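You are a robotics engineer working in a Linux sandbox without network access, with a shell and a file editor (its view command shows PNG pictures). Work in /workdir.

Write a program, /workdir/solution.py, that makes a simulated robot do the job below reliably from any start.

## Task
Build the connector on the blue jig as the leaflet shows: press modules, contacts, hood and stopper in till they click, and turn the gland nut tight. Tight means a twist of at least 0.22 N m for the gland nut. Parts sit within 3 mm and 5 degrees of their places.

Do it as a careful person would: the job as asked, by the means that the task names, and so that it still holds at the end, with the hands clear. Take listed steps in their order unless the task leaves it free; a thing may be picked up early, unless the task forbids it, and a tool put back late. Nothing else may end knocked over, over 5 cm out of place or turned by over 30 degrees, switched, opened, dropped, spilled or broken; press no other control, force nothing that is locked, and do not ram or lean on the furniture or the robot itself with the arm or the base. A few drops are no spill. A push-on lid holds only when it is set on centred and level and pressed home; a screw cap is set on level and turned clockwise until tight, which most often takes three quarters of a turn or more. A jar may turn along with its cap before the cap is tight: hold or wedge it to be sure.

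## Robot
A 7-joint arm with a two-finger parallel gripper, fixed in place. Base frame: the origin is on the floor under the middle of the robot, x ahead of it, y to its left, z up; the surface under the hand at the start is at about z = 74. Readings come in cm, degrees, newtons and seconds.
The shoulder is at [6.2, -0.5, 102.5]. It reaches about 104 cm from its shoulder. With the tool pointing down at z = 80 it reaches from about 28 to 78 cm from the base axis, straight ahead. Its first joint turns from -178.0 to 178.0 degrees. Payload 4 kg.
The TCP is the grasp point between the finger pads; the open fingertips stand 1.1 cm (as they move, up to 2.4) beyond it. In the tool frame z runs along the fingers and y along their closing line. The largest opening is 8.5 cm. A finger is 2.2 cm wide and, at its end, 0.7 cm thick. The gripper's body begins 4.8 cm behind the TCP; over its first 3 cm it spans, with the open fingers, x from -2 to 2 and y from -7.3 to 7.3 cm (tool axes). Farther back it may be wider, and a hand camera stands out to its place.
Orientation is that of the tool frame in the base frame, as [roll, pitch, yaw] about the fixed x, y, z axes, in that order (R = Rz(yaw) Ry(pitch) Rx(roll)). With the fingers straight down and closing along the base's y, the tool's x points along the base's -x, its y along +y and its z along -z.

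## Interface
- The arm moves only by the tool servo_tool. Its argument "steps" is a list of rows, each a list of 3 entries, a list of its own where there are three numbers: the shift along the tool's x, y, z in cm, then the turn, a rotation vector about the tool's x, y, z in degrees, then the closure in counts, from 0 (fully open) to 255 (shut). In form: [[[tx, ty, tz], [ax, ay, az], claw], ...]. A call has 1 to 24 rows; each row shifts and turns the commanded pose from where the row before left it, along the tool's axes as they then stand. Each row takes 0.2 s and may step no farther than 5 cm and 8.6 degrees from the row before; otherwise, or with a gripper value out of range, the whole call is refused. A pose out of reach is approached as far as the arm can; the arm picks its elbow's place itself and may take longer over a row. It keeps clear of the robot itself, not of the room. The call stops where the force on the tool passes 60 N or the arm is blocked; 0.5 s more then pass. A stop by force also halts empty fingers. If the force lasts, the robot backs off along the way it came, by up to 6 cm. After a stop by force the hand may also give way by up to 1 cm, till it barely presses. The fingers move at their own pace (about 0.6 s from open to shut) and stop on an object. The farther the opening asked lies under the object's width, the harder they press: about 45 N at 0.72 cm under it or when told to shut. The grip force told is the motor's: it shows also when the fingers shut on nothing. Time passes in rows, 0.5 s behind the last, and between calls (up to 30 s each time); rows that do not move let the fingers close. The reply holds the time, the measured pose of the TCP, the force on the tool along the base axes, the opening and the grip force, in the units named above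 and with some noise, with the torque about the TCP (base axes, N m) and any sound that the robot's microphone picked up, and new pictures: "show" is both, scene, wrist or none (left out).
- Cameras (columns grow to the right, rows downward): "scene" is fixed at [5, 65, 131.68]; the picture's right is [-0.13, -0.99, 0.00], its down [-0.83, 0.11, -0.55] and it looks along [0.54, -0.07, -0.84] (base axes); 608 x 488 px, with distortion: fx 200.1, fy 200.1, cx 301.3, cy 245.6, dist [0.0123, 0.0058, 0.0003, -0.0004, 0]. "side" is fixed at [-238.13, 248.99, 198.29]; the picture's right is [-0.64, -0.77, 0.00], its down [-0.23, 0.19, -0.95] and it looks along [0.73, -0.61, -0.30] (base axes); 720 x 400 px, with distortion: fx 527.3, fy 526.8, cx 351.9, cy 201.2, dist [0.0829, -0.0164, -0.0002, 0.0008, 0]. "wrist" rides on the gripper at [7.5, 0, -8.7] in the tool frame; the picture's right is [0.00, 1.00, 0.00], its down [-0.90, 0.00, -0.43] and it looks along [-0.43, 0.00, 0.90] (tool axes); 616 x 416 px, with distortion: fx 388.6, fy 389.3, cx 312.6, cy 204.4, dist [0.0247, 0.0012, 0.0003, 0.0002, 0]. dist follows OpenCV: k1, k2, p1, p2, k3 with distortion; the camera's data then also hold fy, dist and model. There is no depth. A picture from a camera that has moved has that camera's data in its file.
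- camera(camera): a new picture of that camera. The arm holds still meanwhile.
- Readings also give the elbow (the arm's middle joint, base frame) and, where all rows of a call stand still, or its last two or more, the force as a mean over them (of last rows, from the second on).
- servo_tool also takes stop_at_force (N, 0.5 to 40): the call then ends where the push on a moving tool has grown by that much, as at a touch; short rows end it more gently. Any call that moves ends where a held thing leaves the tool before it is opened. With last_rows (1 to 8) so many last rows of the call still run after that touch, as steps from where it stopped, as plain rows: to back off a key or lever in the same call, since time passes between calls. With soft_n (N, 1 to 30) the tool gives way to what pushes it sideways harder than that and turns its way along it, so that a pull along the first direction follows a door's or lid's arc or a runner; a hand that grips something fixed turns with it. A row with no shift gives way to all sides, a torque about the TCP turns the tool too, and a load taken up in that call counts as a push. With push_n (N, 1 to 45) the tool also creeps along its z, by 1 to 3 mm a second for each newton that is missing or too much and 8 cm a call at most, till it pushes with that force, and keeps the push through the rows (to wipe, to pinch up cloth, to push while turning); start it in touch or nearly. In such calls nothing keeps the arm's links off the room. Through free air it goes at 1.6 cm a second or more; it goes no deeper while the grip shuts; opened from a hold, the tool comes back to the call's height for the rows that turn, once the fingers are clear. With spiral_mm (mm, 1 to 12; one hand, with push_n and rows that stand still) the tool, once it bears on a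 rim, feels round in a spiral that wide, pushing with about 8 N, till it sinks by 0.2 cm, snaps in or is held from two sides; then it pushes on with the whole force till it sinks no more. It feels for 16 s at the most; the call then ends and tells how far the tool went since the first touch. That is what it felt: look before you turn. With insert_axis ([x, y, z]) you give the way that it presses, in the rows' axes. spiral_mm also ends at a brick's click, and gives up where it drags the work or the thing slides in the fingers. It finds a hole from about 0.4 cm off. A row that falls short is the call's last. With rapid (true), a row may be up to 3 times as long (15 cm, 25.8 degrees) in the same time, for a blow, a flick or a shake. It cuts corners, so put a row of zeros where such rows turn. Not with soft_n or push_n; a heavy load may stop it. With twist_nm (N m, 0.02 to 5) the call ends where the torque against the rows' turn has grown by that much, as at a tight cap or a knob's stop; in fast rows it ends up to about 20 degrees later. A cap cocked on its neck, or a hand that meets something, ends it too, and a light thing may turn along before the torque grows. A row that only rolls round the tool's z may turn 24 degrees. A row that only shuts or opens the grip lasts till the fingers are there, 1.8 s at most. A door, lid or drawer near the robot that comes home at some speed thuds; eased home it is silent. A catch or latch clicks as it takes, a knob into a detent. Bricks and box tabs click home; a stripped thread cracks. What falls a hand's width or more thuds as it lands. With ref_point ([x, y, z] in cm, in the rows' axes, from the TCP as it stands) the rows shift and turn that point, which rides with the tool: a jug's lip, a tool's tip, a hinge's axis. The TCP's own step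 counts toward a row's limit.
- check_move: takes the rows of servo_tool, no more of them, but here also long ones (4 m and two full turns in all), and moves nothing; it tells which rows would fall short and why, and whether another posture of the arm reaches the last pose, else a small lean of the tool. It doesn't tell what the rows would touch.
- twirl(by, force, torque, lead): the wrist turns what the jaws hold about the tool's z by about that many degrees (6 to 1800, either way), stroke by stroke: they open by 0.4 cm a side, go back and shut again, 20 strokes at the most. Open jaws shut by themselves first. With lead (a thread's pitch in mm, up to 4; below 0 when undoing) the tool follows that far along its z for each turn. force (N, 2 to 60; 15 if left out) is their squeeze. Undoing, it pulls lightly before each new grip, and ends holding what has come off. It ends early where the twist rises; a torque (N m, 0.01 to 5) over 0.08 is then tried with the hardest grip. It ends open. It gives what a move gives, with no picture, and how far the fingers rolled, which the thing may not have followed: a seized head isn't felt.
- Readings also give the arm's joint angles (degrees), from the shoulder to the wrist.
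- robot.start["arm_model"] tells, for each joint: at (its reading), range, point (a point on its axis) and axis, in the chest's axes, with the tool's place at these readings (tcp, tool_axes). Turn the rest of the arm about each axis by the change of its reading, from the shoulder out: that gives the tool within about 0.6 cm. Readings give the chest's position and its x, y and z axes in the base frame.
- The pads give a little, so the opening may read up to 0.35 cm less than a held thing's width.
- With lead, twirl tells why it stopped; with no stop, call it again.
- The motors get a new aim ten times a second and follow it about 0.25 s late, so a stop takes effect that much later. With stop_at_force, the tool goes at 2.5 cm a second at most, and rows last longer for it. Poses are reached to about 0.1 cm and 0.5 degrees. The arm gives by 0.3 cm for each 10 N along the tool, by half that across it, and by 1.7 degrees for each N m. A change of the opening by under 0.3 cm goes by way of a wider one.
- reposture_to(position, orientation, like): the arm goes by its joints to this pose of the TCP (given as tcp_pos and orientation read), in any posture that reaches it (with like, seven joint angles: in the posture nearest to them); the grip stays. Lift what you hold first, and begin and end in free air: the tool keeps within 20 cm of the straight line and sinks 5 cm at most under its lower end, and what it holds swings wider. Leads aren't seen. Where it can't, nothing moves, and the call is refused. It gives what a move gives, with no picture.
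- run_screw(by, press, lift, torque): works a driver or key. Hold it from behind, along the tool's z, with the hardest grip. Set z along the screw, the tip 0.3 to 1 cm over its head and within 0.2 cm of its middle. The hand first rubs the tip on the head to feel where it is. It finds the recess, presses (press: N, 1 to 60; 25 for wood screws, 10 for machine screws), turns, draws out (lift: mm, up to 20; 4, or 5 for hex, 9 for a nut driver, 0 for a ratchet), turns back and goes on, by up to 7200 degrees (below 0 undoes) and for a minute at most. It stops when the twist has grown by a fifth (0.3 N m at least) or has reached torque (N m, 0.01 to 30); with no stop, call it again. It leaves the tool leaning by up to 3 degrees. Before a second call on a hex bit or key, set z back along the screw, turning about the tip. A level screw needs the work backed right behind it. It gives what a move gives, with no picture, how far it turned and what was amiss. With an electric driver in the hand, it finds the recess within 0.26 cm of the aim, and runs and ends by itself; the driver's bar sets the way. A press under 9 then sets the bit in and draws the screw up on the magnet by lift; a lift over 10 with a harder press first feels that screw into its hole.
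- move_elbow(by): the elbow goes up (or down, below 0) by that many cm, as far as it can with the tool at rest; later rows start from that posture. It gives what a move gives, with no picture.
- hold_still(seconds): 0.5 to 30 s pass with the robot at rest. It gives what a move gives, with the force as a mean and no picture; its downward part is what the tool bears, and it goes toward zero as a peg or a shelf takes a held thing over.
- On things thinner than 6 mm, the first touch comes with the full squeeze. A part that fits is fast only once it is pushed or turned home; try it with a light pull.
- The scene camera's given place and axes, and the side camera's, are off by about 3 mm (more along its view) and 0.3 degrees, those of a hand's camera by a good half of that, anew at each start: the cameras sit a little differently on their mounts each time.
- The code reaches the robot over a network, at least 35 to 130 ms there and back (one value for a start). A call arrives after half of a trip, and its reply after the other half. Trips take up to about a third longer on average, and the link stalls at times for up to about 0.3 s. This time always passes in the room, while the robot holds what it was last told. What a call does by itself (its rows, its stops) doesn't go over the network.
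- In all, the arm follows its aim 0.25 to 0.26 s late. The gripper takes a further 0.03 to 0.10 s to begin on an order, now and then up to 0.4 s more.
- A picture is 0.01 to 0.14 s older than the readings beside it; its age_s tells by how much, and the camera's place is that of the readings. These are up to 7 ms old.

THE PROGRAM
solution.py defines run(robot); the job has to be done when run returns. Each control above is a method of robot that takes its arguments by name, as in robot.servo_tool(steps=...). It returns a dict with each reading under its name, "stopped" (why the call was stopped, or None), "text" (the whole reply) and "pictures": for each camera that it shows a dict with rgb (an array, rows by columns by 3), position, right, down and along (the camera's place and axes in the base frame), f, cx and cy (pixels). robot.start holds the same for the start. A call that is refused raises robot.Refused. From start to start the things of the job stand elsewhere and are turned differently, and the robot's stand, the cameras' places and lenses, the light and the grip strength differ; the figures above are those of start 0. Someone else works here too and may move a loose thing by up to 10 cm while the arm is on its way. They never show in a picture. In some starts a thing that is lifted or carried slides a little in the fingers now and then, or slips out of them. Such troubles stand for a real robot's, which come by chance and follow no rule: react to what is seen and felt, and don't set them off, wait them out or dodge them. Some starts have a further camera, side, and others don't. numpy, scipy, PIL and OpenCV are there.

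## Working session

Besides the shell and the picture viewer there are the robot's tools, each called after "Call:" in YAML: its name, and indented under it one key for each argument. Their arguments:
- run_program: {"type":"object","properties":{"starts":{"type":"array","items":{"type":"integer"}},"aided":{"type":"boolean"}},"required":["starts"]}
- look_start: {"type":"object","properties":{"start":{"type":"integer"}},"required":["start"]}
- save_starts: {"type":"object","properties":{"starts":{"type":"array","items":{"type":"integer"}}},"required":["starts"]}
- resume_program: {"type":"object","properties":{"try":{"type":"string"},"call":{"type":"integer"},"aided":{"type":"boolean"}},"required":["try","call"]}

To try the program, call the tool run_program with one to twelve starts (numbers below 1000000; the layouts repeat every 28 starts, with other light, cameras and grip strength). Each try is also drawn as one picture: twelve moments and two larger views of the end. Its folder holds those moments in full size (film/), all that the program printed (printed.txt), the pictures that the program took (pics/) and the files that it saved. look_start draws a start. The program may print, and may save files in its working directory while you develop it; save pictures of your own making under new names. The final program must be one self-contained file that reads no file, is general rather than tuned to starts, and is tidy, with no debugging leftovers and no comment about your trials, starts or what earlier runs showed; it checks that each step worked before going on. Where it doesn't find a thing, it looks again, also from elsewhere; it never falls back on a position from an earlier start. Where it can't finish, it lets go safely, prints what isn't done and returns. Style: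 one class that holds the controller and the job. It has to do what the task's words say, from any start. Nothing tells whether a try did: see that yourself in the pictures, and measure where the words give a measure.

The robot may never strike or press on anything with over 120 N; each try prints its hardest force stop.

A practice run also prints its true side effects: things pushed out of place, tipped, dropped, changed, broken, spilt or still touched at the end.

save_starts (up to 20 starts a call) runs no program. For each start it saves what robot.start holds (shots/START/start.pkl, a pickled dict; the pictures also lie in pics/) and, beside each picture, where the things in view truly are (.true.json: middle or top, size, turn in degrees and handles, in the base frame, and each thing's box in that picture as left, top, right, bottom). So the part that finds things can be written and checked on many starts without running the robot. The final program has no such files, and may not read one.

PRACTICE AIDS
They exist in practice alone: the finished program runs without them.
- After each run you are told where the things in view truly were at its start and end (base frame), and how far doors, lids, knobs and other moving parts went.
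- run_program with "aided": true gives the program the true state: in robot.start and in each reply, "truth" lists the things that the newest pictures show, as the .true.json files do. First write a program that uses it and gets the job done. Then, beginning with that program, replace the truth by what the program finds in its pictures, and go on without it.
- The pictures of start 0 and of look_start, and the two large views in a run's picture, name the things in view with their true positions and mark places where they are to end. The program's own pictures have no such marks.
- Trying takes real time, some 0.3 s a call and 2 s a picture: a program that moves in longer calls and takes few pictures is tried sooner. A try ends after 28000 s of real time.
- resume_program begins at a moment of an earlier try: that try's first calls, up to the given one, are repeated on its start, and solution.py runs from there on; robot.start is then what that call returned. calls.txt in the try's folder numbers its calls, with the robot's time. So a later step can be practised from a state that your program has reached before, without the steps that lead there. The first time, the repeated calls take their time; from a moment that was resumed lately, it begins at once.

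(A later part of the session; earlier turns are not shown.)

```bash
cd /workdir && sed -n '/CK hood/,$p' runs/036_start5/trace.txt | cut -c1-185 | head -48; ls runs/036_start5/film
```

```text
== CK hood call 48 t=122.7 cpu=31
  #49 servo 22  p[74.95, 29.79, 94.89] f[0.1, -0.4, 0.2] tq0.0 w8.56 j3 -10.5 j7 -68.2   
 pic 15 hood look_at<looks
  #51 servo 13  p[78.85, 27.23, 95.89] f[-0.5, 0.1, -0.4] tq-0.01 w8.56 j3 -47.4 j7 21.2   
 pic 16 hood look_at<looks
 find hood True 0.81 [83.7  30.98 78.48] err [ 0.   -0.02 -0.02] yaw -0.5 tilt 13.1/13
 plan hood (2.5, 6.5) yaw 240 lean -38 roll 0 tight 0 slant 28 cost 10.99 cpu 2
  #53 servo 24  p[82.52, 31.2, 92.11] f[0.3, 0.3, 0.5] tq0.01 w3.86 j3 -45.7 j7 152.3   
  #54 servo 2  p[85.89, 29.71, 93.21] f[-1.8, 0.0, 1.3] tq0.03 w3.86 j3 -44.3 j7 147.0 stopped in row 2: the arm was blocked  
 TROUBLE stopped on the way: stopped in row 2: the arm was blocked; the commanded pose is now the measured one
  #55 servo 1  p[85.88, 29.5, 92.96] f[-3.5, -3.3, 1.3] tq0.1 w3.86 j3 -44.2 j7 147.8   
== CK hood call 55 t=145.6 cpu=37
  #56 servo 24  p[70.38, 25.99, 94.46] f[0.4, -0.1, 0.6] tq0.01 w8.5 j3 -19.0 j7 -4.9   
  #57 servo 16  p[74.95, 30.11, 94.62] f[0.5, 0.0, 0.7] tq0.0 w8.5 j3 -6.9 j7 -64.6   
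 pic 17 hood look_at<looks
  #59 servo 13  p[79.06, 27.13, 96.04] f[-0.5, -0.4, 0.6] tq-0.02 w8.5 j3 -43.9 j7 22.9   
 pic 18 hood look_at<looks
 find hood True 0.88 [83.7  30.97 78.47] err [-0.   -0.03 -0.03] yaw -0.6 tilt 13.1/13
 plan hood (2.5, 6.5) yaw 240 lean -38 roll 0 tight 0 slant 28 cost 11.01 cpu 1
  #61 servo 24  p[82.57, 31.38, 92.01] f[-0.3, 0.8, -0.1] tq-0.04 w3.87 j3 -43.1 j7 152.4   
  #62 servo 2  p[85.94, 29.6, 93.47] f[-0.5, -2.4, 2.9] tq0.14 w3.87 j3 -41.1 j7 143.9 stopped in row 2: the force on the tool passed its limit at 60 N (the readings are from after the 
 TROUBLE stopped on the way: stopped in row 2: the force on the tool passed its limit at 60 N (the readings are from after the stop); the commanded pose is now the measured one
  #63 servo 1  p[85.65, 29.92, 93.08] f[-3.2, -1.6, 0.5] tq0.05 w3.87 j3 -41.1 j7 143.9   
== CK hood call 63 t=171.2 cpu=42
  #64 servo 24  p[70.32, 26.05, 94.53] f[0.0, 0.6, -0.3] tq0.01 w8.52 j3 -15.5 j7 -4.7   
  #65 servo 16  p[75.05, 30.1, 94.68] f[-0.3, 0.1, 1.1] tq0.02 w8.52 j3 -3.6 j7 -62.0   
 pic 19 hood look_at<looks
  #67 servo 12  p[78.95, 27.04, 96.0] f[0.0, 1.0, -0.3] tq0.01 w8.52 j3 -39.9 j7 25.2   
 pic 20 hood look_at<looks
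 find hood True 0.89 [83.7  30.97 78.51] err [ 0.   -0.03  0.01] yaw -0.6 tilt 13.0/13
 plan hood (2.5, 6.5) yaw 240 lean -38 roll 0 tight 0 slant 28 cost 10.98 cpu 1
  #69 servo 24  p[82.57, 31.19, 92.09] f[0.7, 0.2, 0.5] tq0.03 w3.87 j3 -39.9 j7 151.6   
  #70 servo 2  p[84.8, 30.7, 91.77] f[-2.6, -0.8, 0.4] tq0.09 w3.84 j3 -38.7 j7 142.2 stopped in row 2: the force on the tool passed its limit at 60 N (the readings are from after the s
 TROUBLE stopped on the way: stopped in row 2: the force on the tool passed its limit at 60 N (the readings are from after the stop); the commanded pose is now the measured one
  #71 servo 1  p[84.44, 31.06, 91.41] f[-4.7, -2.1, 1.8] tq0.24 w3.87 j3 -39.0 j7 143.3   
== CK hood call 71 t=196.9 cpu=48
  #72 servo 24  p[70.03, 26.39, 93.84] f[0.9, 0.4, 0.0] tq0.0 w8.54 j3 -8.0 j7 -1.1   
  #73 servo 16  p[75.32, 30.08, 94.64] f[0.2, -0.2, -0.1] tq-0.02 w8.54 j3 4.7 j7 -57.2   
 pic 21 hood look_at<looks
  #75 servo 13  p[78.94, 27.01, 96.1] f[0.2, 1.5, 0.3] tq-0.01 w8.54 j3 -33.3 j7 28.4   
 pic 22 hood look_at<looks
 find hood True 0.88 [83.71 30.99 78.42] err [ 0.01 -0.01 -0.08] yaw -0.6 tilt 13.2/13
 plan hood (2.5, 6.5) yaw 240 lean -38 roll 0 tight 0 slant 28 cost 11.03 cpu 2
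  #77 servo 24  p[82.74, 31.24, 91.98] f[0.2, -0.3, 1.1] tq-0.01 w3.88 j3 -33.6 j7 153.8   
  #78 servo 2  p[86.03, 29.72, 93.24] f[-3.3, -1.8, -0.3] tq0.06 w3.88 j3 -31.8 j7 146.6 stopped in row 2: the arm was blocked (hand on something outside)  
 TROUBLE stopped on the way: stopped in row 2: the arm was blocked (hand on something outside); the commanded pose is now the measured one
  #79 servo 1  p[86.15, 29.48, 93.49] f[-3.3, -1.4, -1.0] tq0.09 w3.88 j3 -31.8 j7 147.3   
== CK hood call 79 t=223.2 cpu=53
00_0s.png
01_37s.png
02_57s.png
03_80s.png
04_100s.png
05_122s.png
06_169s.png
07_206s.png
08_247s.png
09_293s.png
10_350s.png
11_391s.png
```

View /workdir/runs/036_start5/film.png

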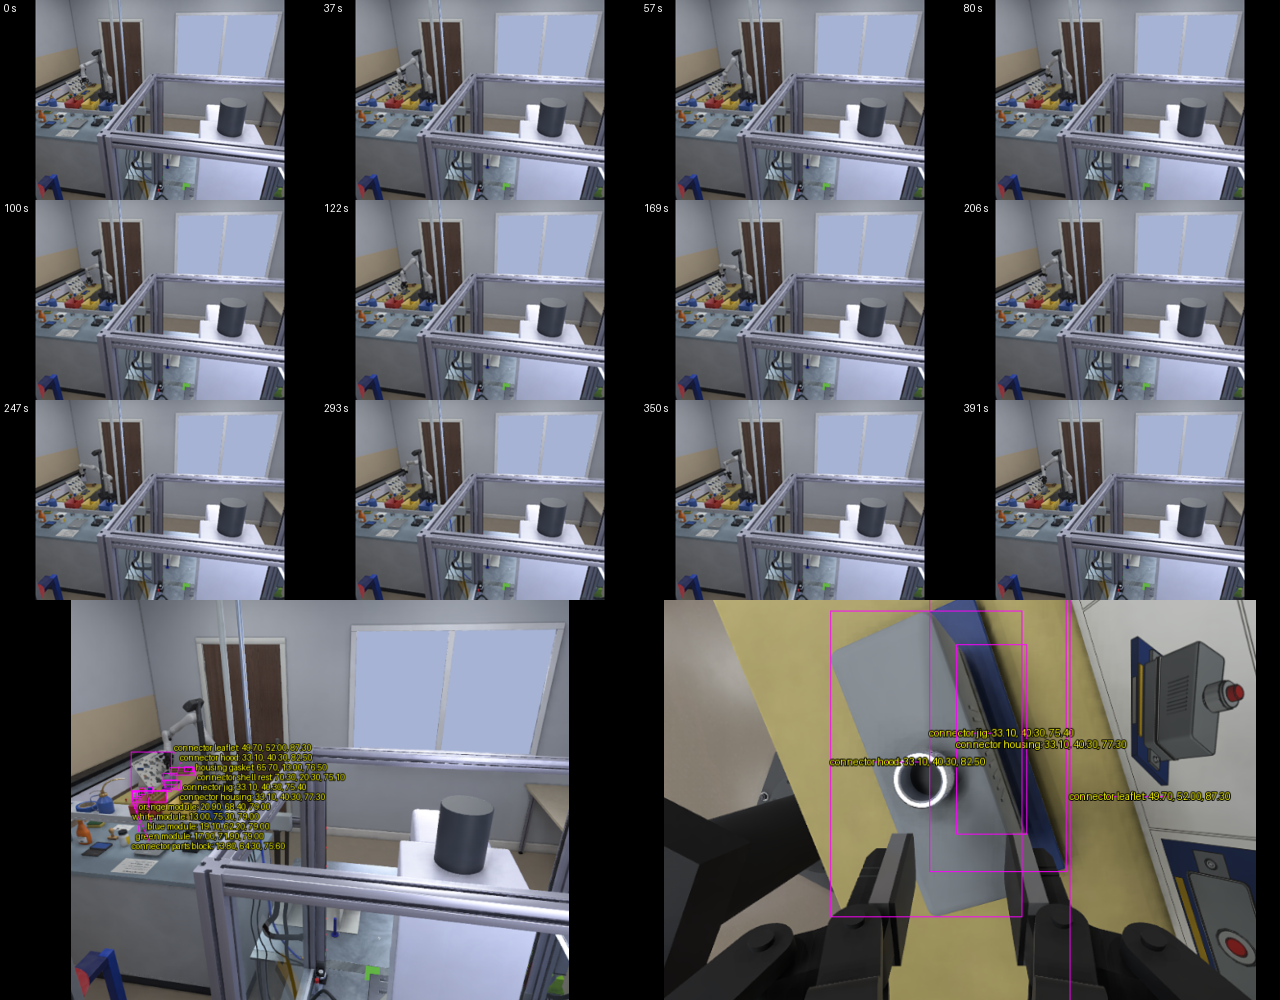

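```bash
cd /workdir && cat src/p0_head.py && cat src/p2_move.py
```

```text
"""Builds the modular connector on its jig, as the leaflet shows.

All seeing is done with the wrist camera: parts are found by colour and outline and then fitted to the
edges in the pictures. Lengths are in cm, angles in degrees, poses are 4 x 4 matrices in the base frame.
"""
from collections import namedtuple
from itertools import permutations, product
from types import SimpleNamespace

import cv2
import numpy as np
from scipy.spatial.transform import Rotation

# A prism is an upright rounded rectangle: middle x, y, half sizes a, b, corner radius, foot and top.
Prism = namedtuple("Prism", "x y a b r z0 z1")
# An outline is what a prism draws in a picture. side: 1 for a body, -1 for an opening in one.
# dark: 1 where the prism is darker than what is round it, -1 where lighter. bevel: radius of its edges.
Outline = namedtuple("Outline", "prism side dark bevel", defaults=(1, 0, 0.0))
# A kind of thing: colour, solids, outlines, spots that show the colour, heights over the table at which
# it may stand, the turn after which it looks the same (0: round), and the grid on which it is sought.
Kind = namedtuple("Kind", "colour solids outlines spots levels period step")
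# A way to hold a part: its width there, the lowest the fingertips may be on it, the tool's turns about it,
# the most that the tool may lean, the place on the part, how far the pads may be rolled off its faces,
# and whether the pads are on the two ends of a part that lies on its side.
Hold = namedtuple("Hold", "width low yaws lean at rolls by_ends",
                  defaults=(180, (0, 0), (0, 10, -10, 18, -18), False))
# How a part goes in: its holds (the best first) when it stands, when it lies askew, and to move it out of a
# tight spot; how far over its seat it may first touch, and from how far over it it stands by itself; whether
# it clicks; its turns on the seat.
Fitting = namedtuple("Fitting", "holds side_holds spare_holds mouth stands clicks yaws")


def box(a, b, z0, z1, x=0.0, y=0.0, r=0.0):
    return Prism(x, y, a, b, r, z0, z1)


def disc(r, z0, z1, x=0.0, y=0.0):
    return Prism(x, y, r, r, r, z0, z1)


def grid(xs, ys, z):
    return np.array([(x, y, z) for x in xs for y in ys], float)


def ring(r, z):
    turns = np.arange(8) * np.pi / 4
    return np.c_[r * np.cos(turns), r * np.sin(turns), np.full(8, z)]


def spare_holds(length, widths, depth, yaws, lean=0):
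    """Holds on a part that lies on its side: near its foot, near its top, and with the pads on its two ends."""
    return [Hold(widths[0], -1.2, yaws), Hold(widths[1], length - 1, yaws),
            *(Hold(length, -depth, yaws, lean, (aside, 0), (0,), True) for aside in (0, 0.8, -0.8))]


def module(colour):
    holes = [Outline(disc(0.32, 4.55, 4.55, y=y), dark=1) for y in (-HOLE_Y, HOLE_Y)]
    return Kind(colour, [box(1.42, 1.82, 0, 4.6)], [Outline(box(1.42, 1.82, 0, 4.6), bevel=0.04)] + holes,
                grid((-1, 1), (-1.4, -0.5, 0.5, 1.4), 4.6), (BLOCK_TOP, 0), 180, 0.2)


BLOCK_TOP, RAIL_TOP, JIG_TOP = 2.7, 2.2, 1.4
PIN_X, CELL_PITCH, HOLE_Y, CONTACT_PITCH = 8.1, 3.09, 0.9, 5.2
COLOURS = ("orange", "white", "blue", "green")
KINDS = {
    "jig": Kind("blue",
                [box(10, 4.5, 0, 1.4), box(6, 0.47, 1.4, 1.7, y=-3.87),
                 disc(0.4, 1.4, 2.8, -PIN_X), disc(0.4, 1.4, 2.8, PIN_X)],
                [Outline(box(10, 4.5, 0, 1.4), bevel=0.1), Outline(box(6, 0.47, 1.7, 1.7, y=-3.87))],
                np.r_[grid((-9, -5, -2, 2, 5, 9), (3.7,), 1.4), grid((-9, -7.5, 7.5, 9), (-3.7, -2.2, 2.2), 1.4)],
                (0,), 360, 0.4),
    "housing": Kind("grey",
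                    [box(6.9, 2.7, 0, 2.4, r=0.6), box(6.48, 2.18, 2.4, 3.8), box(9.3, 1.3, 0, 0.5)],
                    [Outline(box(6.19, 1.86, 3.75, 3.75), dark=1),
                     Outline(box(6.9, 2.7, 0, 2.4, r=0.6), bevel=0.1), Outline(box(9.3, 1.3, 0, 0.5))]
                    + [Outline(disc(0.44, 0.5, 0.5, x)) for x in (-PIN_X, PIN_X)],
                    grid((-6, -3, 0, 3, 6), (-2, 2), 3.8), (RAIL_TOP, 0, 0.7, JIG_TOP), 180, 0.3),
    "gasket": Kind("black",
                   [box(7, 0.28, 0, 0.7, y=y) for y in (-2.52, 2.52)]
                   + [box(0.25, 2.8, 0, 0.7, x) for x in (-6.77, 6.77)],
                   [Outline(box(7.03, 2.81, 0, 0.7, r=0.7), dark=1, bevel=0.15),
                    Outline(box(6.53, 2.25, 0, 0.7, r=0.2), side=-1, dark=-1, bevel=0.15)],
                   np.r_[grid((-6, -3, 0, 3, 6), (-2.53, 2.53), 0.6), grid((-6.78, 6.78), (-1, 1), 0.6)],
                   (RAIL_TOP, 0), 180, 0.25),
    "hood": Kind("grey", [box(6.9, 2.65, 0, 6.3, r=0.6), disc(1.25, 6.3, 8.05)],
                 [Outline(box(6.9, 2.65, 0, 6.3, r=0.6), bevel=0.3), Outline(disc(0.89, 8.0, 8.0), dark=1),
                  Outline(disc(1.25, 6.3, 8.05))],
                 grid((-6, -4.5, -3, 3, 4.5, 6), (-2, 0, 2), 6.3), (RAIL_TOP, 0, 0.7), 180, 0.35),
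    "contact": Kind("gold", [disc(0.5, 2.2, 4.4), disc(0.27, 0, 2.2)],
                    [Outline(disc(0.5, 2.2, 4.4), bevel=0.08), Outline(disc(0.335, 4.4, 4.4), dark=1),
                     Outline(disc(0.27, 0, 2.2))],
                    np.r_[ring(0.43, 4.38), ring(0.5, 3.8), ring(0.5, 3.0)], (BLOCK_TOP - 2.2,), 0, 0.12),
    "grommet": Kind("black", [disc(0.85, 0, 2.7)], [Outline(disc(0.85, 0, 2.7), dark=1, bevel=0.08)],
                    ring(0.6, 2.7), (BLOCK_TOP, 0), 0, 0.15),
    "nut": Kind("grey", [disc(1.65, 0, 2.6)],
                [Outline(disc(1.62, 0, 2.6), bevel=0.1), Outline(disc(0.5, 2.52, 2.52), dark=1)],
                ring(1.1, 2.6), (BLOCK_TOP, 0), 0, 0.15),
    "stopper": Kind("red", [disc(0.88, 1.55, 2.6), disc(0.39, 0, 1.55)],
                    [Outline(disc(0.88, 1.55, 2.6), bevel=0.1), Outline(disc(0.39, 0, 1.55))],
                    ring(0.3, 2.6), (0, BLOCK_TOP - 1.55, BLOCK_TOP), 0, 0.15),
    "block": Kind("wood", [box(10.5, 10.5, 0, BLOCK_TOP)], [Outline(box(10.5, 10.5, 0, BLOCK_TOP), bevel=0.1)],
                  grid((-9.5, -5, 0, 5, 9.5), (-9.5, -5, 0, 5, 9.5), BLOCK_TOP), (0,), 90, 0.5),
    "rest": Kind("wood", [box(10.5, 11.8, 0, 1)] + [box(0.6, 11.8, 1, RAIL_TOP, x) for x in (-4, 4)],
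                 [Outline(box(10.5, 11.8, 0, 1), bevel=0.05)],
                 grid((-9.8, -5, 0, 5, 9.8), (-11, -4.3, 4.3, 11), 1), (0,), 180, 0.5),
    **{colour: module(colour) for colour in COLOURS},
}
# The leaflet's own frame lies in its sheet, with the origin in the middle of the bottom edge.
SHEET_WIDTH, SHEET_HEIGHT, SHEET_SLOPE = 42.0, 29.7, 59.4
KINDS["leaflet"] = Kind("paper", [box(SHEET_WIDTH / 2, 1.9, -min(1.73 * y + 1.5, 23 - 0.58 * y), 0, y=y)
                                  for y in np.linspace(1.9, SHEET_HEIGHT - 1.9, 8)],
                        [Outline(box(SHEET_WIDTH / 2, SHEET_HEIGHT / 2, 0, 0, y=SHEET_HEIGHT / 2), dark=-1)],
                        grid(np.linspace(-19.5, 19.5, 8), (0.4, 5, 11, 17, 23, 28.5), 0), (1.0,), 360, 0.8)

MODULE_SPOTS = ((13.5, 23.7), (14.5, 23.3), (15.5, 22.9), (16.5, 22.5))  # in the leaflet's fourth picture

ENDS, SIDES, ROUND = (0, 180), (90, 270), range(0, 360, 15)
LEANS, MOST_SLANT = (0, 8, -8, 16, -16, 24, -24, 31, -31, 38, -38, 45, -45), 56
GASKET_PINCHES = [Hold(0.65, 0.35, ENDS, 30, at, range(-70, 71, 10)) for at in product((0, -4, 4), (-2.52, 2.52))]
HOOD_NECK = Hold(2.5, 6.5, ROUND, rolls=(0,))
FITTINGS = {
    "housing": Fitting([Hold(5.4, 0.6, ENDS), Hold(0.15, 1.1, SIDES, 8), Hold(4.36, 2.55, ENDS)],
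                       [Hold(0.15, 2.45, SIDES, 50)], [], 1.4, 0.3, False, (0,)),
    "gasket": Fitting([Hold(5.62, -0.7, ENDS), Hold(5.62, 0.2, ENDS)], [Hold(5.62, 0.0, ENDS), *GASKET_PINCHES], [],
                      1.4, 0.8, False, ENDS),
    "contact": Fitting([Hold(1.0, 2.45, ROUND), Hold(1.0, 3.2, ROUND)], [Hold(1.0, 1.85, ROUND)],
                       spare_holds(4.4, (0.54, 1.0), -0.1, ROUND), 2.2, 1.0, True, ROUND),
    "hood": Fitting([Hold(5.3, 3.0, ENDS), Hold(5.3, 4.2, ENDS), HOOD_NECK], [HOOD_NECK, Hold(5.3, 3.0, ENDS, 54)], [],
                    2.1, 0.3, True, ENDS),
    "grommet": Fitting([Hold(1.7, 0.9, ROUND), Hold(1.7, 1.8, ROUND)], [Hold(1.7, 0.8, ROUND)],
                       spare_holds(2.7, (1.7, 1.7), 0, ROUND), 1.6, 0.95, False, ROUND),
    "nut": Fitting([Hold(3.45, 0.4, ROUND)], [Hold(3.45, 0.3, ROUND)], spare_holds(2.6, (3.45, 3.45), 0.5, ROUND),
                   1.6, 0.25, False, ROUND),
    "stopper": Fitting([Hold(1.8, 1.1, ROUND), Hold(1.8, 1.7, ROUND)], [Hold(1.8, 0.85, ROUND)],
                       spare_holds(2.6, (0.78, 1.8), 0, ROUND), 1.55, 0.8, True, ROUND),
    **{colour: Fitting([Hold(3.64, 2.2, ENDS), Hold(2.84, 2.8, SIDES), Hold(3.64, 3.4, ENDS)],
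                       [Hold(3.64, 2.4, ENDS), Hold(2.84, 2.6, SIDES)],
                       spare_holds(4.6, (3.64, 3.64), 0.5, ENDS, 27) + spare_holds(4.6, (2.84, 2.84), 0.5, SIDES, 27),
                       3.2, 2.1, True, ENDS) for colour in COLOURS},
}
LIFT = 3.5
# How a part may have slid down between the pads and swung, the least first.
SLIDES = sorted(product(np.arange(0, 2.5, 0.4), range(-42, 43, 7)), key=lambda slide: slide[0] + abs(slide[1]) / 12)
NUT_TRAVEL, NUT_TWIST = 0.6, 0.3  # down its thread, and in N m

# Colours as ranges of hue, saturation, and brightness next to the table's.
SHADES = {
    "yellow": ((40, 75), (0.22, 0.6), (0, 9)), "table": ((41, 60), (0.28, 0.55), (0, 9)),
    "wood": ((18, 40), (0.28, 0.6), (0.25, 9)), "orange": ((10, 32), (0.58, 1), (0.4, 9)),
    "gold": ((24, 45), (0.54, 1), (0.2, 9)),
    "red": ((-20, 12), (0.5, 1), (0.3, 9)), "green": ((105, 170), (0.3, 1), (0.2, 9)),
    "blue": ((205, 250), (0.33, 1), (0.2, 9)), "grey": ((-999, 999), (0, 0.3), (0.38, 9)),
    "white": ((-999, 999), (0, 0.2), (0.7, 9)), "paper": ((-999, 999), (0, 0.2), (0.6, 9)),
    "black": ((-999, 999), (0, 0.45), (0, 0.45)),
}
GOLD_SHARE = 0.7  # the rest of a contact glints
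TABLE_TINT = np.array([1.0, 0.926, 0.61])


def shift(x=0.0, y=0.0, z=0.0):
    pose = np.eye(4)
    pose[:3, 3] = x, y, z
    return pose


def turn(x=0.0, y=0.0, z=0.0):
    """The pose that turns by a rotation vector."""
    pose = np.eye(4)
    pose[:3, :3] = cv2.Rodrigues(np.radians([x, y, z]))[0]
    return pose


def turn_of(pose):
    return Rotation.from_matrix(pose[:3, :3]).as_rotvec(degrees=True)


def nudge(six):
    return shift(*six[:3]) @ turn(*six[3:])


def carry(pose, points):
    return points @ pose[:3, :3].T + pose[:3, 3]


def heading(vector):
    return np.degrees(np.arctan2(vector[1], vector[0]))


def wrap(angle, period=360):
    return (angle + period / 2) % period - period / 2


def unit(vectors):
    return vectors / np.maximum(np.linalg.norm(vectors, axis=-1, keepdims=True), 1e-9)


def apart(a, b):
    return np.linalg.norm(a[:3, 3] - b[:3, 3])


def distance(prism, points):
    """Signed distance of points, given in the prism's frame, from its surface."""
    u = np.abs(points[..., 0] - prism.x) - prism.a + prism.r
    v = np.abs(points[..., 1] - prism.y) - prism.b + prism.r
    flat = np.hypot(np.maximum(u, 0), np.maximum(v, 0)) + np.minimum(np.maximum(u, v), 0) - prism.r
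    high = np.maximum(prism.z0 - points[..., 2], points[..., 2] - prism.z1)
    return np.hypot(np.maximum(flat, 0), np.maximum(high, 0)) + np.minimum(np.maximum(flat, high), 0)


def corners(prism):
    return np.array(list(product((prism.x - prism.a, prism.x + prism.a), (prism.y - prism.b, prism.y + prism.b),
                                 (prism.z0, prism.z1))))


def hull(prism):
    """Points that span a prism."""
    if prism.a != prism.r:
        return corners(prism)
    rim = border(prism, 0.3)[0]
    return np.r_[rim + (0, 0, prism.z0), rim + (0, 0, prism.z1)]


def border(prism, gap):
    """Points round a prism, about gap apart and at height 0, with their outward normals."""
    a, b, r = prism.a - prism.r, prism.b - prism.r, prism.r
    if a + b < 1e-6:
        turns = np.linspace(0, 2 * np.pi, int(np.clip(9 * r / gap, 12, 28)), endpoint=False)
        normals = np.c_[np.cos(turns), np.sin(turns), 0 * turns]
        return r * normals + (prism.x, prism.y, 0), normals
    points, normals = [], []
    for sign in (-1, 1):
        for half, across, (i, j) in ((a, prism.b, (0, 1)), (b, prism.a, (1, 0))):
            count = int(np.clip(2 * half / gap, 3, 22))
            side, normal = np.zeros((2, count, 3))
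            side[:, i] = ((np.arange(count) + 0.5) * 2 / count - 1) * half
            side[:, j], normal[:, j] = sign * across, sign
            points.append(side)
            normals.append(normal)
    return np.concatenate(points) + (prism.x, prism.y, 0), np.concatenate(normals)


def top(kind):
    return max(prism.z1 for prism in kind.solids)


def is_big(kind):
    return kind.spots.max() > 5


def is_upright(pose):
    return pose[2, 2] > 0.87


def flanks(kind):
    """Points on the sides of a kind."""
    return np.concatenate([border(prism, 1.5)[0] + (0, 0, prism.z0 + part * (prism.z1 - prism.z0))
                           for prism in kind.solids for part in (0.2, 0.8)])


def skin(kind):
    """Points along the upper and lower edges of a kind."""
    return np.concatenate([border(prism, 1.0)[0] + (0, 0, z) for prism in kind.solids for z in (prism.z0, prism.z1)])


def toppled(kind):
    """The pose in which a kind lies on its long side, and the kind of boxes that it then looks like from above."""
    pose = turn(x=90) @ shift(z=-top(kind) / 2)
    pose[2, 3] = -carry(pose, skin(kind))[:, 2].min()
    boxes = []
    for prism in kind.solids:
        points = carry(pose, corners(prism))
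        middle, half = points.mean(0), np.ptp(points, axis=0) / 2
        boxes.append(box(*half[:2], 0, middle[2] + half[2] - 0.7 * prism.r, *middle[:2]))
    spots = [grid(np.linspace(-0.5, 0.5, 3) * p.a + p.x, np.linspace(-0.6, 0.6, 3) * p.b + p.y, p.z1) for p in boxes]
    return pose, kind._replace(outlines=[Outline(p) for p in boxes], spots=np.concatenate(spots), period=360)


def attitudes(kind):
    """Poses of a kind, turned every way about its middle."""
    return [turn(z=bearing) @ turn(y=tilt) @ turn(z=spin) @ shift(z=-top(kind) / 2)
            for tilt in range(0, 181, 18)
            for bearing in np.linspace(0, 360, 1 + int(19.9 * np.sin(np.radians(tilt))), endpoint=False)
            for spin in np.arange(0, kind.period or 1, 22.5)]


def joined(kind, part, seat):
    """A kind with a part added at a seat."""
    def moved(prism):
        return prism._replace(x=prism.x + seat[0], y=prism.y + seat[1], z0=prism.z0 + seat[2], z1=prism.z1 + seat[2])
    return kind._replace(solids=kind.solids + [moved(prism) for prism in part.solids],
                         outlines=kind.outlines + [o._replace(prism=moved(o.prism)) for o in part.outlines])


def lookalikes(colour):
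    """The colours of other things that may pass for a colour."""
    return ("paper", "grey", "white") if colour in ("grey", "white") else ("paper", colour)


def sort_of(name):
    return name.split()[0]


def fingertip(opening):
< truncated lines 305-331 >
...]).T
        self.shoulder = carry(self.chest, np.array(self.arm["point"][0]))
        self.mount = CAMERA
        self.balance = np.ones(3)
        self.table_z = 74.0
        self.table = None
        self.room = []
        self.things = {}
        self.kinds = dict(KINDS)
        self.fitted = []  # the parts that are home, with their seats
        self.astray = set()  # parts that may have fallen
        self.misses = []  # holds that did not work
        self.second_look = False  # whether the part last taken up may yet be taken to stand in its place
        self.turns = 0  # how often the housing was turned round
        self.held = None
        self.claw = 0
        self.clicked = False
        self.take(robot.start)

    # ---------------------------------------------------------------- the arm

    def take(self, reply):
        """Notes down a reply's readings."""
        self.reading = reply
        self.tool = shift(*reply["tcp_pos"])
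        self.tool[:3, :3] = Rotation.from_euler("xyz", reply["orientation"], degrees=True).as_matrix()
        self.clicked |= any(word in str(reply.get("heard")) for word in ("snap", "click"))
        return reply

    def forward(self, joints):
        """The tool's pose at these joint angles, with a point on each joint's axis and the axes."""
        pose, points, axes = self.chest, [], []
        for angle, at, point, axis in zip(joints, self.arm["at"], self.arm["point"], self.arm["axis"]):
            point, axis = np.array(point), np.array(axis)
            points.append(carry(pose, point))
            axes.append(pose[:3, :3] @ axis)
            link = turn(*axis * (angle - at))
            link[:3, 3] = point - link[:3, :3] @ point
            pose = pose @ link
        tool = shift(*self.arm["tcp"])
        tool[:3, :3] = np.array(self.arm["tool_axes"]).T
        return pose @ tool, np.array(points), np.array(axes)

    def azimuth(self, point):
        return heading(point - self.shoulder)

    def solve(self, pose, strict=True):
        """Joint angles with the elbow up for a pose; None where it is too near the arm's limits."""
        _, points, _ = self.forward(self.arm["at"])
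        wrist = carry(pose, -UP * np.linalg.norm(points[5] - carry(self.chest, np.array(self.arm["tcp"]))))
        stretch = np.linalg.norm(points[3] - points[1]) + np.linalg.norm(points[5] - points[3])
        span = np.linalg.norm(wrist - points[1])
        if strict and (span > stretch - 1.0 or np.linalg.norm((wrist - self.shoulder)[:2]) < 17):
            return None
        swing = self.azimuth(wrist)
        joints = np.array([swing, 25, 0, 85, 0, 60, wrap(heading(pose[:3, 1]) + 90 - swing)])
        moving = [0, 1, 3, 4, 5, 6]
        for _ in range(40):
            tool, points, axes = self.forward(joints)
            error = np.r_[pose[:3, 3] - tool[:3, 3], 30 * cv2.Rodrigues((pose @ inverse(tool))[:3, :3])[0].ravel()]
            if np.linalg.norm(error) < 0.05:
                break
            slopes = np.r_[np.cross(axes, tool[:3, 3] - points).T, 30 * axes.T][:, moving]
            step = np.degrees(np.linalg.solve(slopes.T @ slopes + np.eye(6), slopes.T @ error))
            joints[moving] += step * min(1, 25 / np.abs(step).max())
        joints[6] = wrap(joints[6])
        low, high = np.array(self.arm["range"]).T
        fits = np.all((joints > low + 6) & (joints < high - 6)) and abs(joints[6]) < 162 and joints[5] > 15
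        return joints if not strict or (fits and np.linalg.norm(error) < 0.2) else None

    def send(self, poses, **options):
        """Runs the tool through poses, one row each. Returns why it stopped, if it did."""
        rows, last = [], self.tool
        for pose in poses:
            step = inverse(last) @ pose
            rows.append([step[:3, 3].round(4).tolist(), turn_of(step).round(4).tolist(), self.claw])
            last = pose
        for first in range(0, len(rows), 24):
            if self.take(self.robot.servo_tool(steps=rows[first:first + 24], **options))["stopped"]:
                break
        return self.reading["stopped"]

    def line(self, goal, pace=2.0, **options):
        """A straight move of pace cm a row."""
        start = self.tool
        spin = turn_of(inverse(start) @ goal)
        count = int(max(apart(start, goal) / pace, np.linalg.norm(spin) / 7)) + 1
        way = goal[:3, 3] - start[:3, 3]
        poses = [shift(*way * t) @ start @ turn(*spin * t) for t in np.arange(1, count + 1) / count]
        return self.send(poses, **options)

    def sink(self, goal, heights, point=(0, 0, 2), slack=0.08, way=UP):
        """Comes in by way of these heights over a pose, and makes up for the sideways miss of a point on the tool."""
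        for height in heights:
            if self.line(shift(*height * way) @ goal, 0.5, stop_at_force=8):
                return
        for _ in range(2):
            miss = carry(goal, np.array(point)) - carry(self.tool, np.array(point))
            miss -= (miss @ way) * way
            if np.linalg.norm(miss) < slack:
                break
            self.line(shift(*0.6 * miss) @ self.tool)

    def over(self, goal, way=UP):
        return (self.tool - goal)[:3, 3] @ way

    def lower(self, goal, short, force, pace, way=UP):
        """Straight on till the tool is that short of a pose, or the push has grown to a force. Returns if it has."""
        return bool(self.line(shift(*(short - self.over(goal, way)) * way) @ self.tool, pace, stop_at_force=force))

    def lift(self, height):
        if self.line(shift(z=height) @ self.tool, 1.2):
            raise Trouble("stopped on the way up: " + self.reading["stopped"])

    def open_to(self, opening, move=True):
        self.claw = round(np.interp(opening, (0, 1.0, 1.8, 3.55, 5.21, 6.85, 8.5), (255, 225, 200, 150, 100, 50, 0)))
        if move:
            self.send([self.tool])

    # ---------------------------------------------------------------- keeping clear

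    def hand_points(self, opening, load=None):
        """Balls (x, y, z, radius) in the tool frame that stand for the hand and the part it carries."""
        tip, half = fingertip(opening), opening / 2
        balls = []
        for sign in (-1, 1):
            for back, across, out, radius in ((0.25, 0.85, 0.25, 0.25), (0.25, 0.85, 0.5, 0.25),
                                              *((h, 0.75, 0.35, 0.35) for h in (0.9, 1.6, 2.3, 3.0)),
                                              *((h, 0.5, 0.85, 0.45) for h in (1.1, 1.8, 2.5, 3.2)),
                                              (3.9, 0.8, 1.4, 0.6), (4.5, 1.35, 0.7, 0.6), (5.1, 0.8, 2.55, 0.65),
                                              (5.6, 1.35, 0.6, 0.6), (6.3, 0.8, 2.5, 0.65), (7.5, 0.8, 2.4, 0.8)):
                balls += [(x, sign * (half + out), tip - back, radius) for x in (-across, 0, across)]
        balls += [(x, y, -6.3, 1.3) for x in (-0.8, 0.8) for y in (-2.5, 0, 2.5)]
        balls += [(0, y, -8.5, 2.0) for y in (-4.6, 4.6)]
        balls += [(0, 0, z, 4.2) for z in (-10.5, -13, -15, -17, -20, -23, -27)] + [(0, 0, -31, 5.5)]
        balls += [(8.2, y, -9.7, 2.4) for y in (-0.6, 0.6)] + [(5, 0, -11.5, 1.8)]
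        balls += [(5.6, y, -15.3, 2.4) for y in (-3, 0, 3)]
        balls += [(-4.5, y, z, 1.6) for y in (-1, 1) for z in (-9.1, -11.4)]
        if load:
            balls += [(*point, 0) for point in carry(load.grip, skin(load.kind))]
        return np.array(balls)

    def clearance(self, poses, opening, without=(), load=None, margin=0.6):
        """The least gap between the hand at these poses and anything known; the leaflet is given a margin."""
        balls = self.hand_points(opening, load)
        points = np.array([carry(pose, balls[:, :3]) for pose in poses])
        gaps = np.minimum(self.gap(self.room + self.bodies([*without, "leaflet"]), points, 10.0),
                          self.gap(self.bodies(set(self.things) - {"leaflet"}), points, 10.0) - margin)
        return np.min(gaps - balls[:, 3])

    def joint_path(self, start, goal):
        """Poses along the joints' straight way between two poses, easing in and out."""
        first, last = self.solve(start, strict=False), self.solve(goal, strict=False)
        dense = [self.forward(first + (last - first) * t)[0] for t in np.linspace(0, 1, 13)]
        rows = max(max(apart(a, b) / 4.2, np.linalg.norm(turn_of(inverse(a) @ b)) / 7.5)
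                   for a, b in zip(dense, dense[1:])) * 12
        pace = np.ones(int(rows) + 3)
        pace[[0, -1]] = 0.4
        return [self.forward(first + (last - first) * t)[0] for t in (np.cumsum(pace) / pace.sum())[:-1]] + [goal]

    def height(self, pose):
        """How far the lowest point of the hand and its load is over the table."""
        balls = self.hand_points(self.reading["grip_width"], self.held)
        return np.min(carry(pose, balls[:, :3])[:, 2] - balls[:, 3]) - self.table_z

    def raised(self, pose, rise, pull=0.0, aside=0.0):
        """The pose lifted, set aside, and drawn in by pull or by what the arm's reach asks."""
        outward = unit((pose[:3, 3] - self.shoulder) * (1, 1, 0))
        lifted = shift(*max(rise, 0) * UP + aside * np.cross(UP, outward)) @ pose
        for way in sorted(range(-30, 16, 2), key=lambda way: abs(way + pull)):
            if self.solve(shift(*outward * way) @ lifted) is not None:
                return shift(*outward * way) @ lifted
        return pose

    def travel(self, goal):
        """Goes to a pose in free air by a way that keeps clear of everything known."""
        opening = self.reading["grip_width"] if self.held else max(self.reading["grip_width"], 8.5 - self.claw / 31)
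        ends = [self.tool, goal]
        need = min(self.clearance(ends, opening, load=self.held) - 0.2, 1.5)
        ways = list(product(((0, 0), (10, 0), (-10, 0), (0, 10), (0, -10)),
                            ((12, 0), (18, 0), (12, 10), (18, 10), (18, 20), (30, 6), (30, 20))))
        if np.linalg.norm((goal - self.tool)[:2, 3]) < 13:
            ways.insert(0, ((), (0, 0)))
        best = None
        for asides, (height, pull) in ways:
            stops = [self.raised(end, height - self.height(end), pull, aside) for end, aside in zip(ends, asides)]
            poses = [pose for a, b in zip([self.tool] + stops, stops + [goal]) if np.abs(a - b).max() > 1e-3
                     for pose in self.joint_path(a, b)]
            if not poses:
                return
            middle = [pose for pose in poses if min(apart(pose, end) for end in ends) > 7]
            spare = self.clearance(poses, opening, load=self.held) - need
            if middle:
                spare = min(spare, self.clearance(middle, opening, load=self.held) / 3 - 1)
            if best is None or spare > best[0]:
                best = spare, poses
            if spare >= 0:
                break
        if best[0] < -0.7:
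            raise Trouble("no clear way")
        if self.send(best[1]):
            raise Trouble("stopped on the way: " + self.reading["stopped"])
        if apart(self.tool, goal) > 0.6:
            self.line(goal)
        self.mind_elbow()

    def mind_elbow(self):
        """Raises the elbow where it has strayed to the side."""
        ideal = self.forward(self.solve(self.tool, strict=False))[1][3]
        if np.linalg.norm(ideal - self.reading["elbow"]) > 12:
            self.take(self.robot.move_elbow(by=float(min(ideal[2] - self.reading["elbow"][2] + 0.5, 35))))

    # ---------------------------------------------------------------- taking stock

    def overlook(self, azimuth):
        """A picture from high up, to which the arm goes by its joints."""
        pose = shift(*self.shoulder[:2], self.table_z + 45) @ turn(z=azimuth) @ shift(x=47) @ turn(y=-38) @ DOWN
        angles = Rotation.from_matrix(pose[:3, :3]).as_euler("xyz", degrees=True)
        try:
            self.take(self.robot.reposture_to(position=pose[:3, 3].tolist(), orientation=angles.tolist(),
                                              like=self.solve(pose, strict=False).tolist()))
        except self.robot.Refused:
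            self.travel(pose)
        return self.snap()

    def table_points(self, view):
        """Points at the table's height that show its colour."""
        line = np.arange(-100, 100, 0.5)
        points = np.stack(np.meshgrid(line, line, [self.table_z]), -1).reshape(-1, 3) + (*self.shoulder[:2], 0)
        mask = cv2.morphologyEx(np.uint8(self.shade(view, "table")), cv2.MORPH_OPEN, np.ones((7, 7))) > 0
        return points[self.lookup(mask & view.free, self.project(view, points))]

    def sweep(self):
        """Sweeps the camera along the table from high up."""
        start = min(self.azimuth(self.tool[:3, 3]), MAST_AZIMUTH)
        self.line(shift(z=max(0, self.table_z + 36 - self.tool[2, 3])) @ self.tool, 3)
        views = [self.overlook(start)]
        if self.table is None:
            self.set_balance(views, "yellow")
        points = self.table_points(views[0])
        if len(points) < 200:
            raise Trouble("no table under the hand")
        for way, limit in ((1, MAST_AZIMUTH), (-1, -120)):
            azimuth = start
            while way * (limit - azimuth) > 6:
                beyond = way * wrap(heading((points - self.shoulder).T) - azimuth)
                if np.sum(beyond > 19) < 20:
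                    break
                azimuth += way * min(25, abs(limit - azimuth))
                views.append(self.overlook(azimuth))
                points = np.r_[points, self.table_points(views[-1])]
        if self.table is None:
            self.set_balance(views, "table")
            self.note_table(points)
        return views

    def set_balance(self, views, colour):
        """Takes the colour cast out of the pictures, by the table's colour."""
        tint = np.median(np.concatenate([view.image[self.shade(view, colour)] for view in views]), axis=0)
        self.balance = TABLE_TINT * tint[0] / tint
        for view in views:
            view.shades = {}

    def note_table(self, points):
        middle, size, angle = cv2.minAreaRect(points[:, :2].astype(np.float32))
        angle += 90 * (size[0] > size[1])
        away = self.azimuth(np.r_[middle, 0])
        self.table = shift(*middle, self.table_z) @ turn(z=away + wrap(angle - away, 180))
        self.table_size = np.sort(size)
        self.note_room()

    def note_room(self):
        """Notes down the table and the walls behind and beside it. No wall is where a part overhangs the table."""
        depth, half = self.table_size / 2
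        reaches = [carry(inverse(self.table) @ thing.pose, skin(thing.kind))[:, 0].max()
                   for name, thing in self.things.items() if sort_of(name) in FITTINGS]
        back = np.clip(max(reaches, default=0), depth + 0.5, depth + 3.5)
        self.room = [(self.table, [box(depth, half, -5, 0), box(10, 150, -70, 31, back + 10),
                                   box(10, 150, -70, 200, depth + 21), box(150, 10, -70, 200, y=-half - 18.5)])]
```

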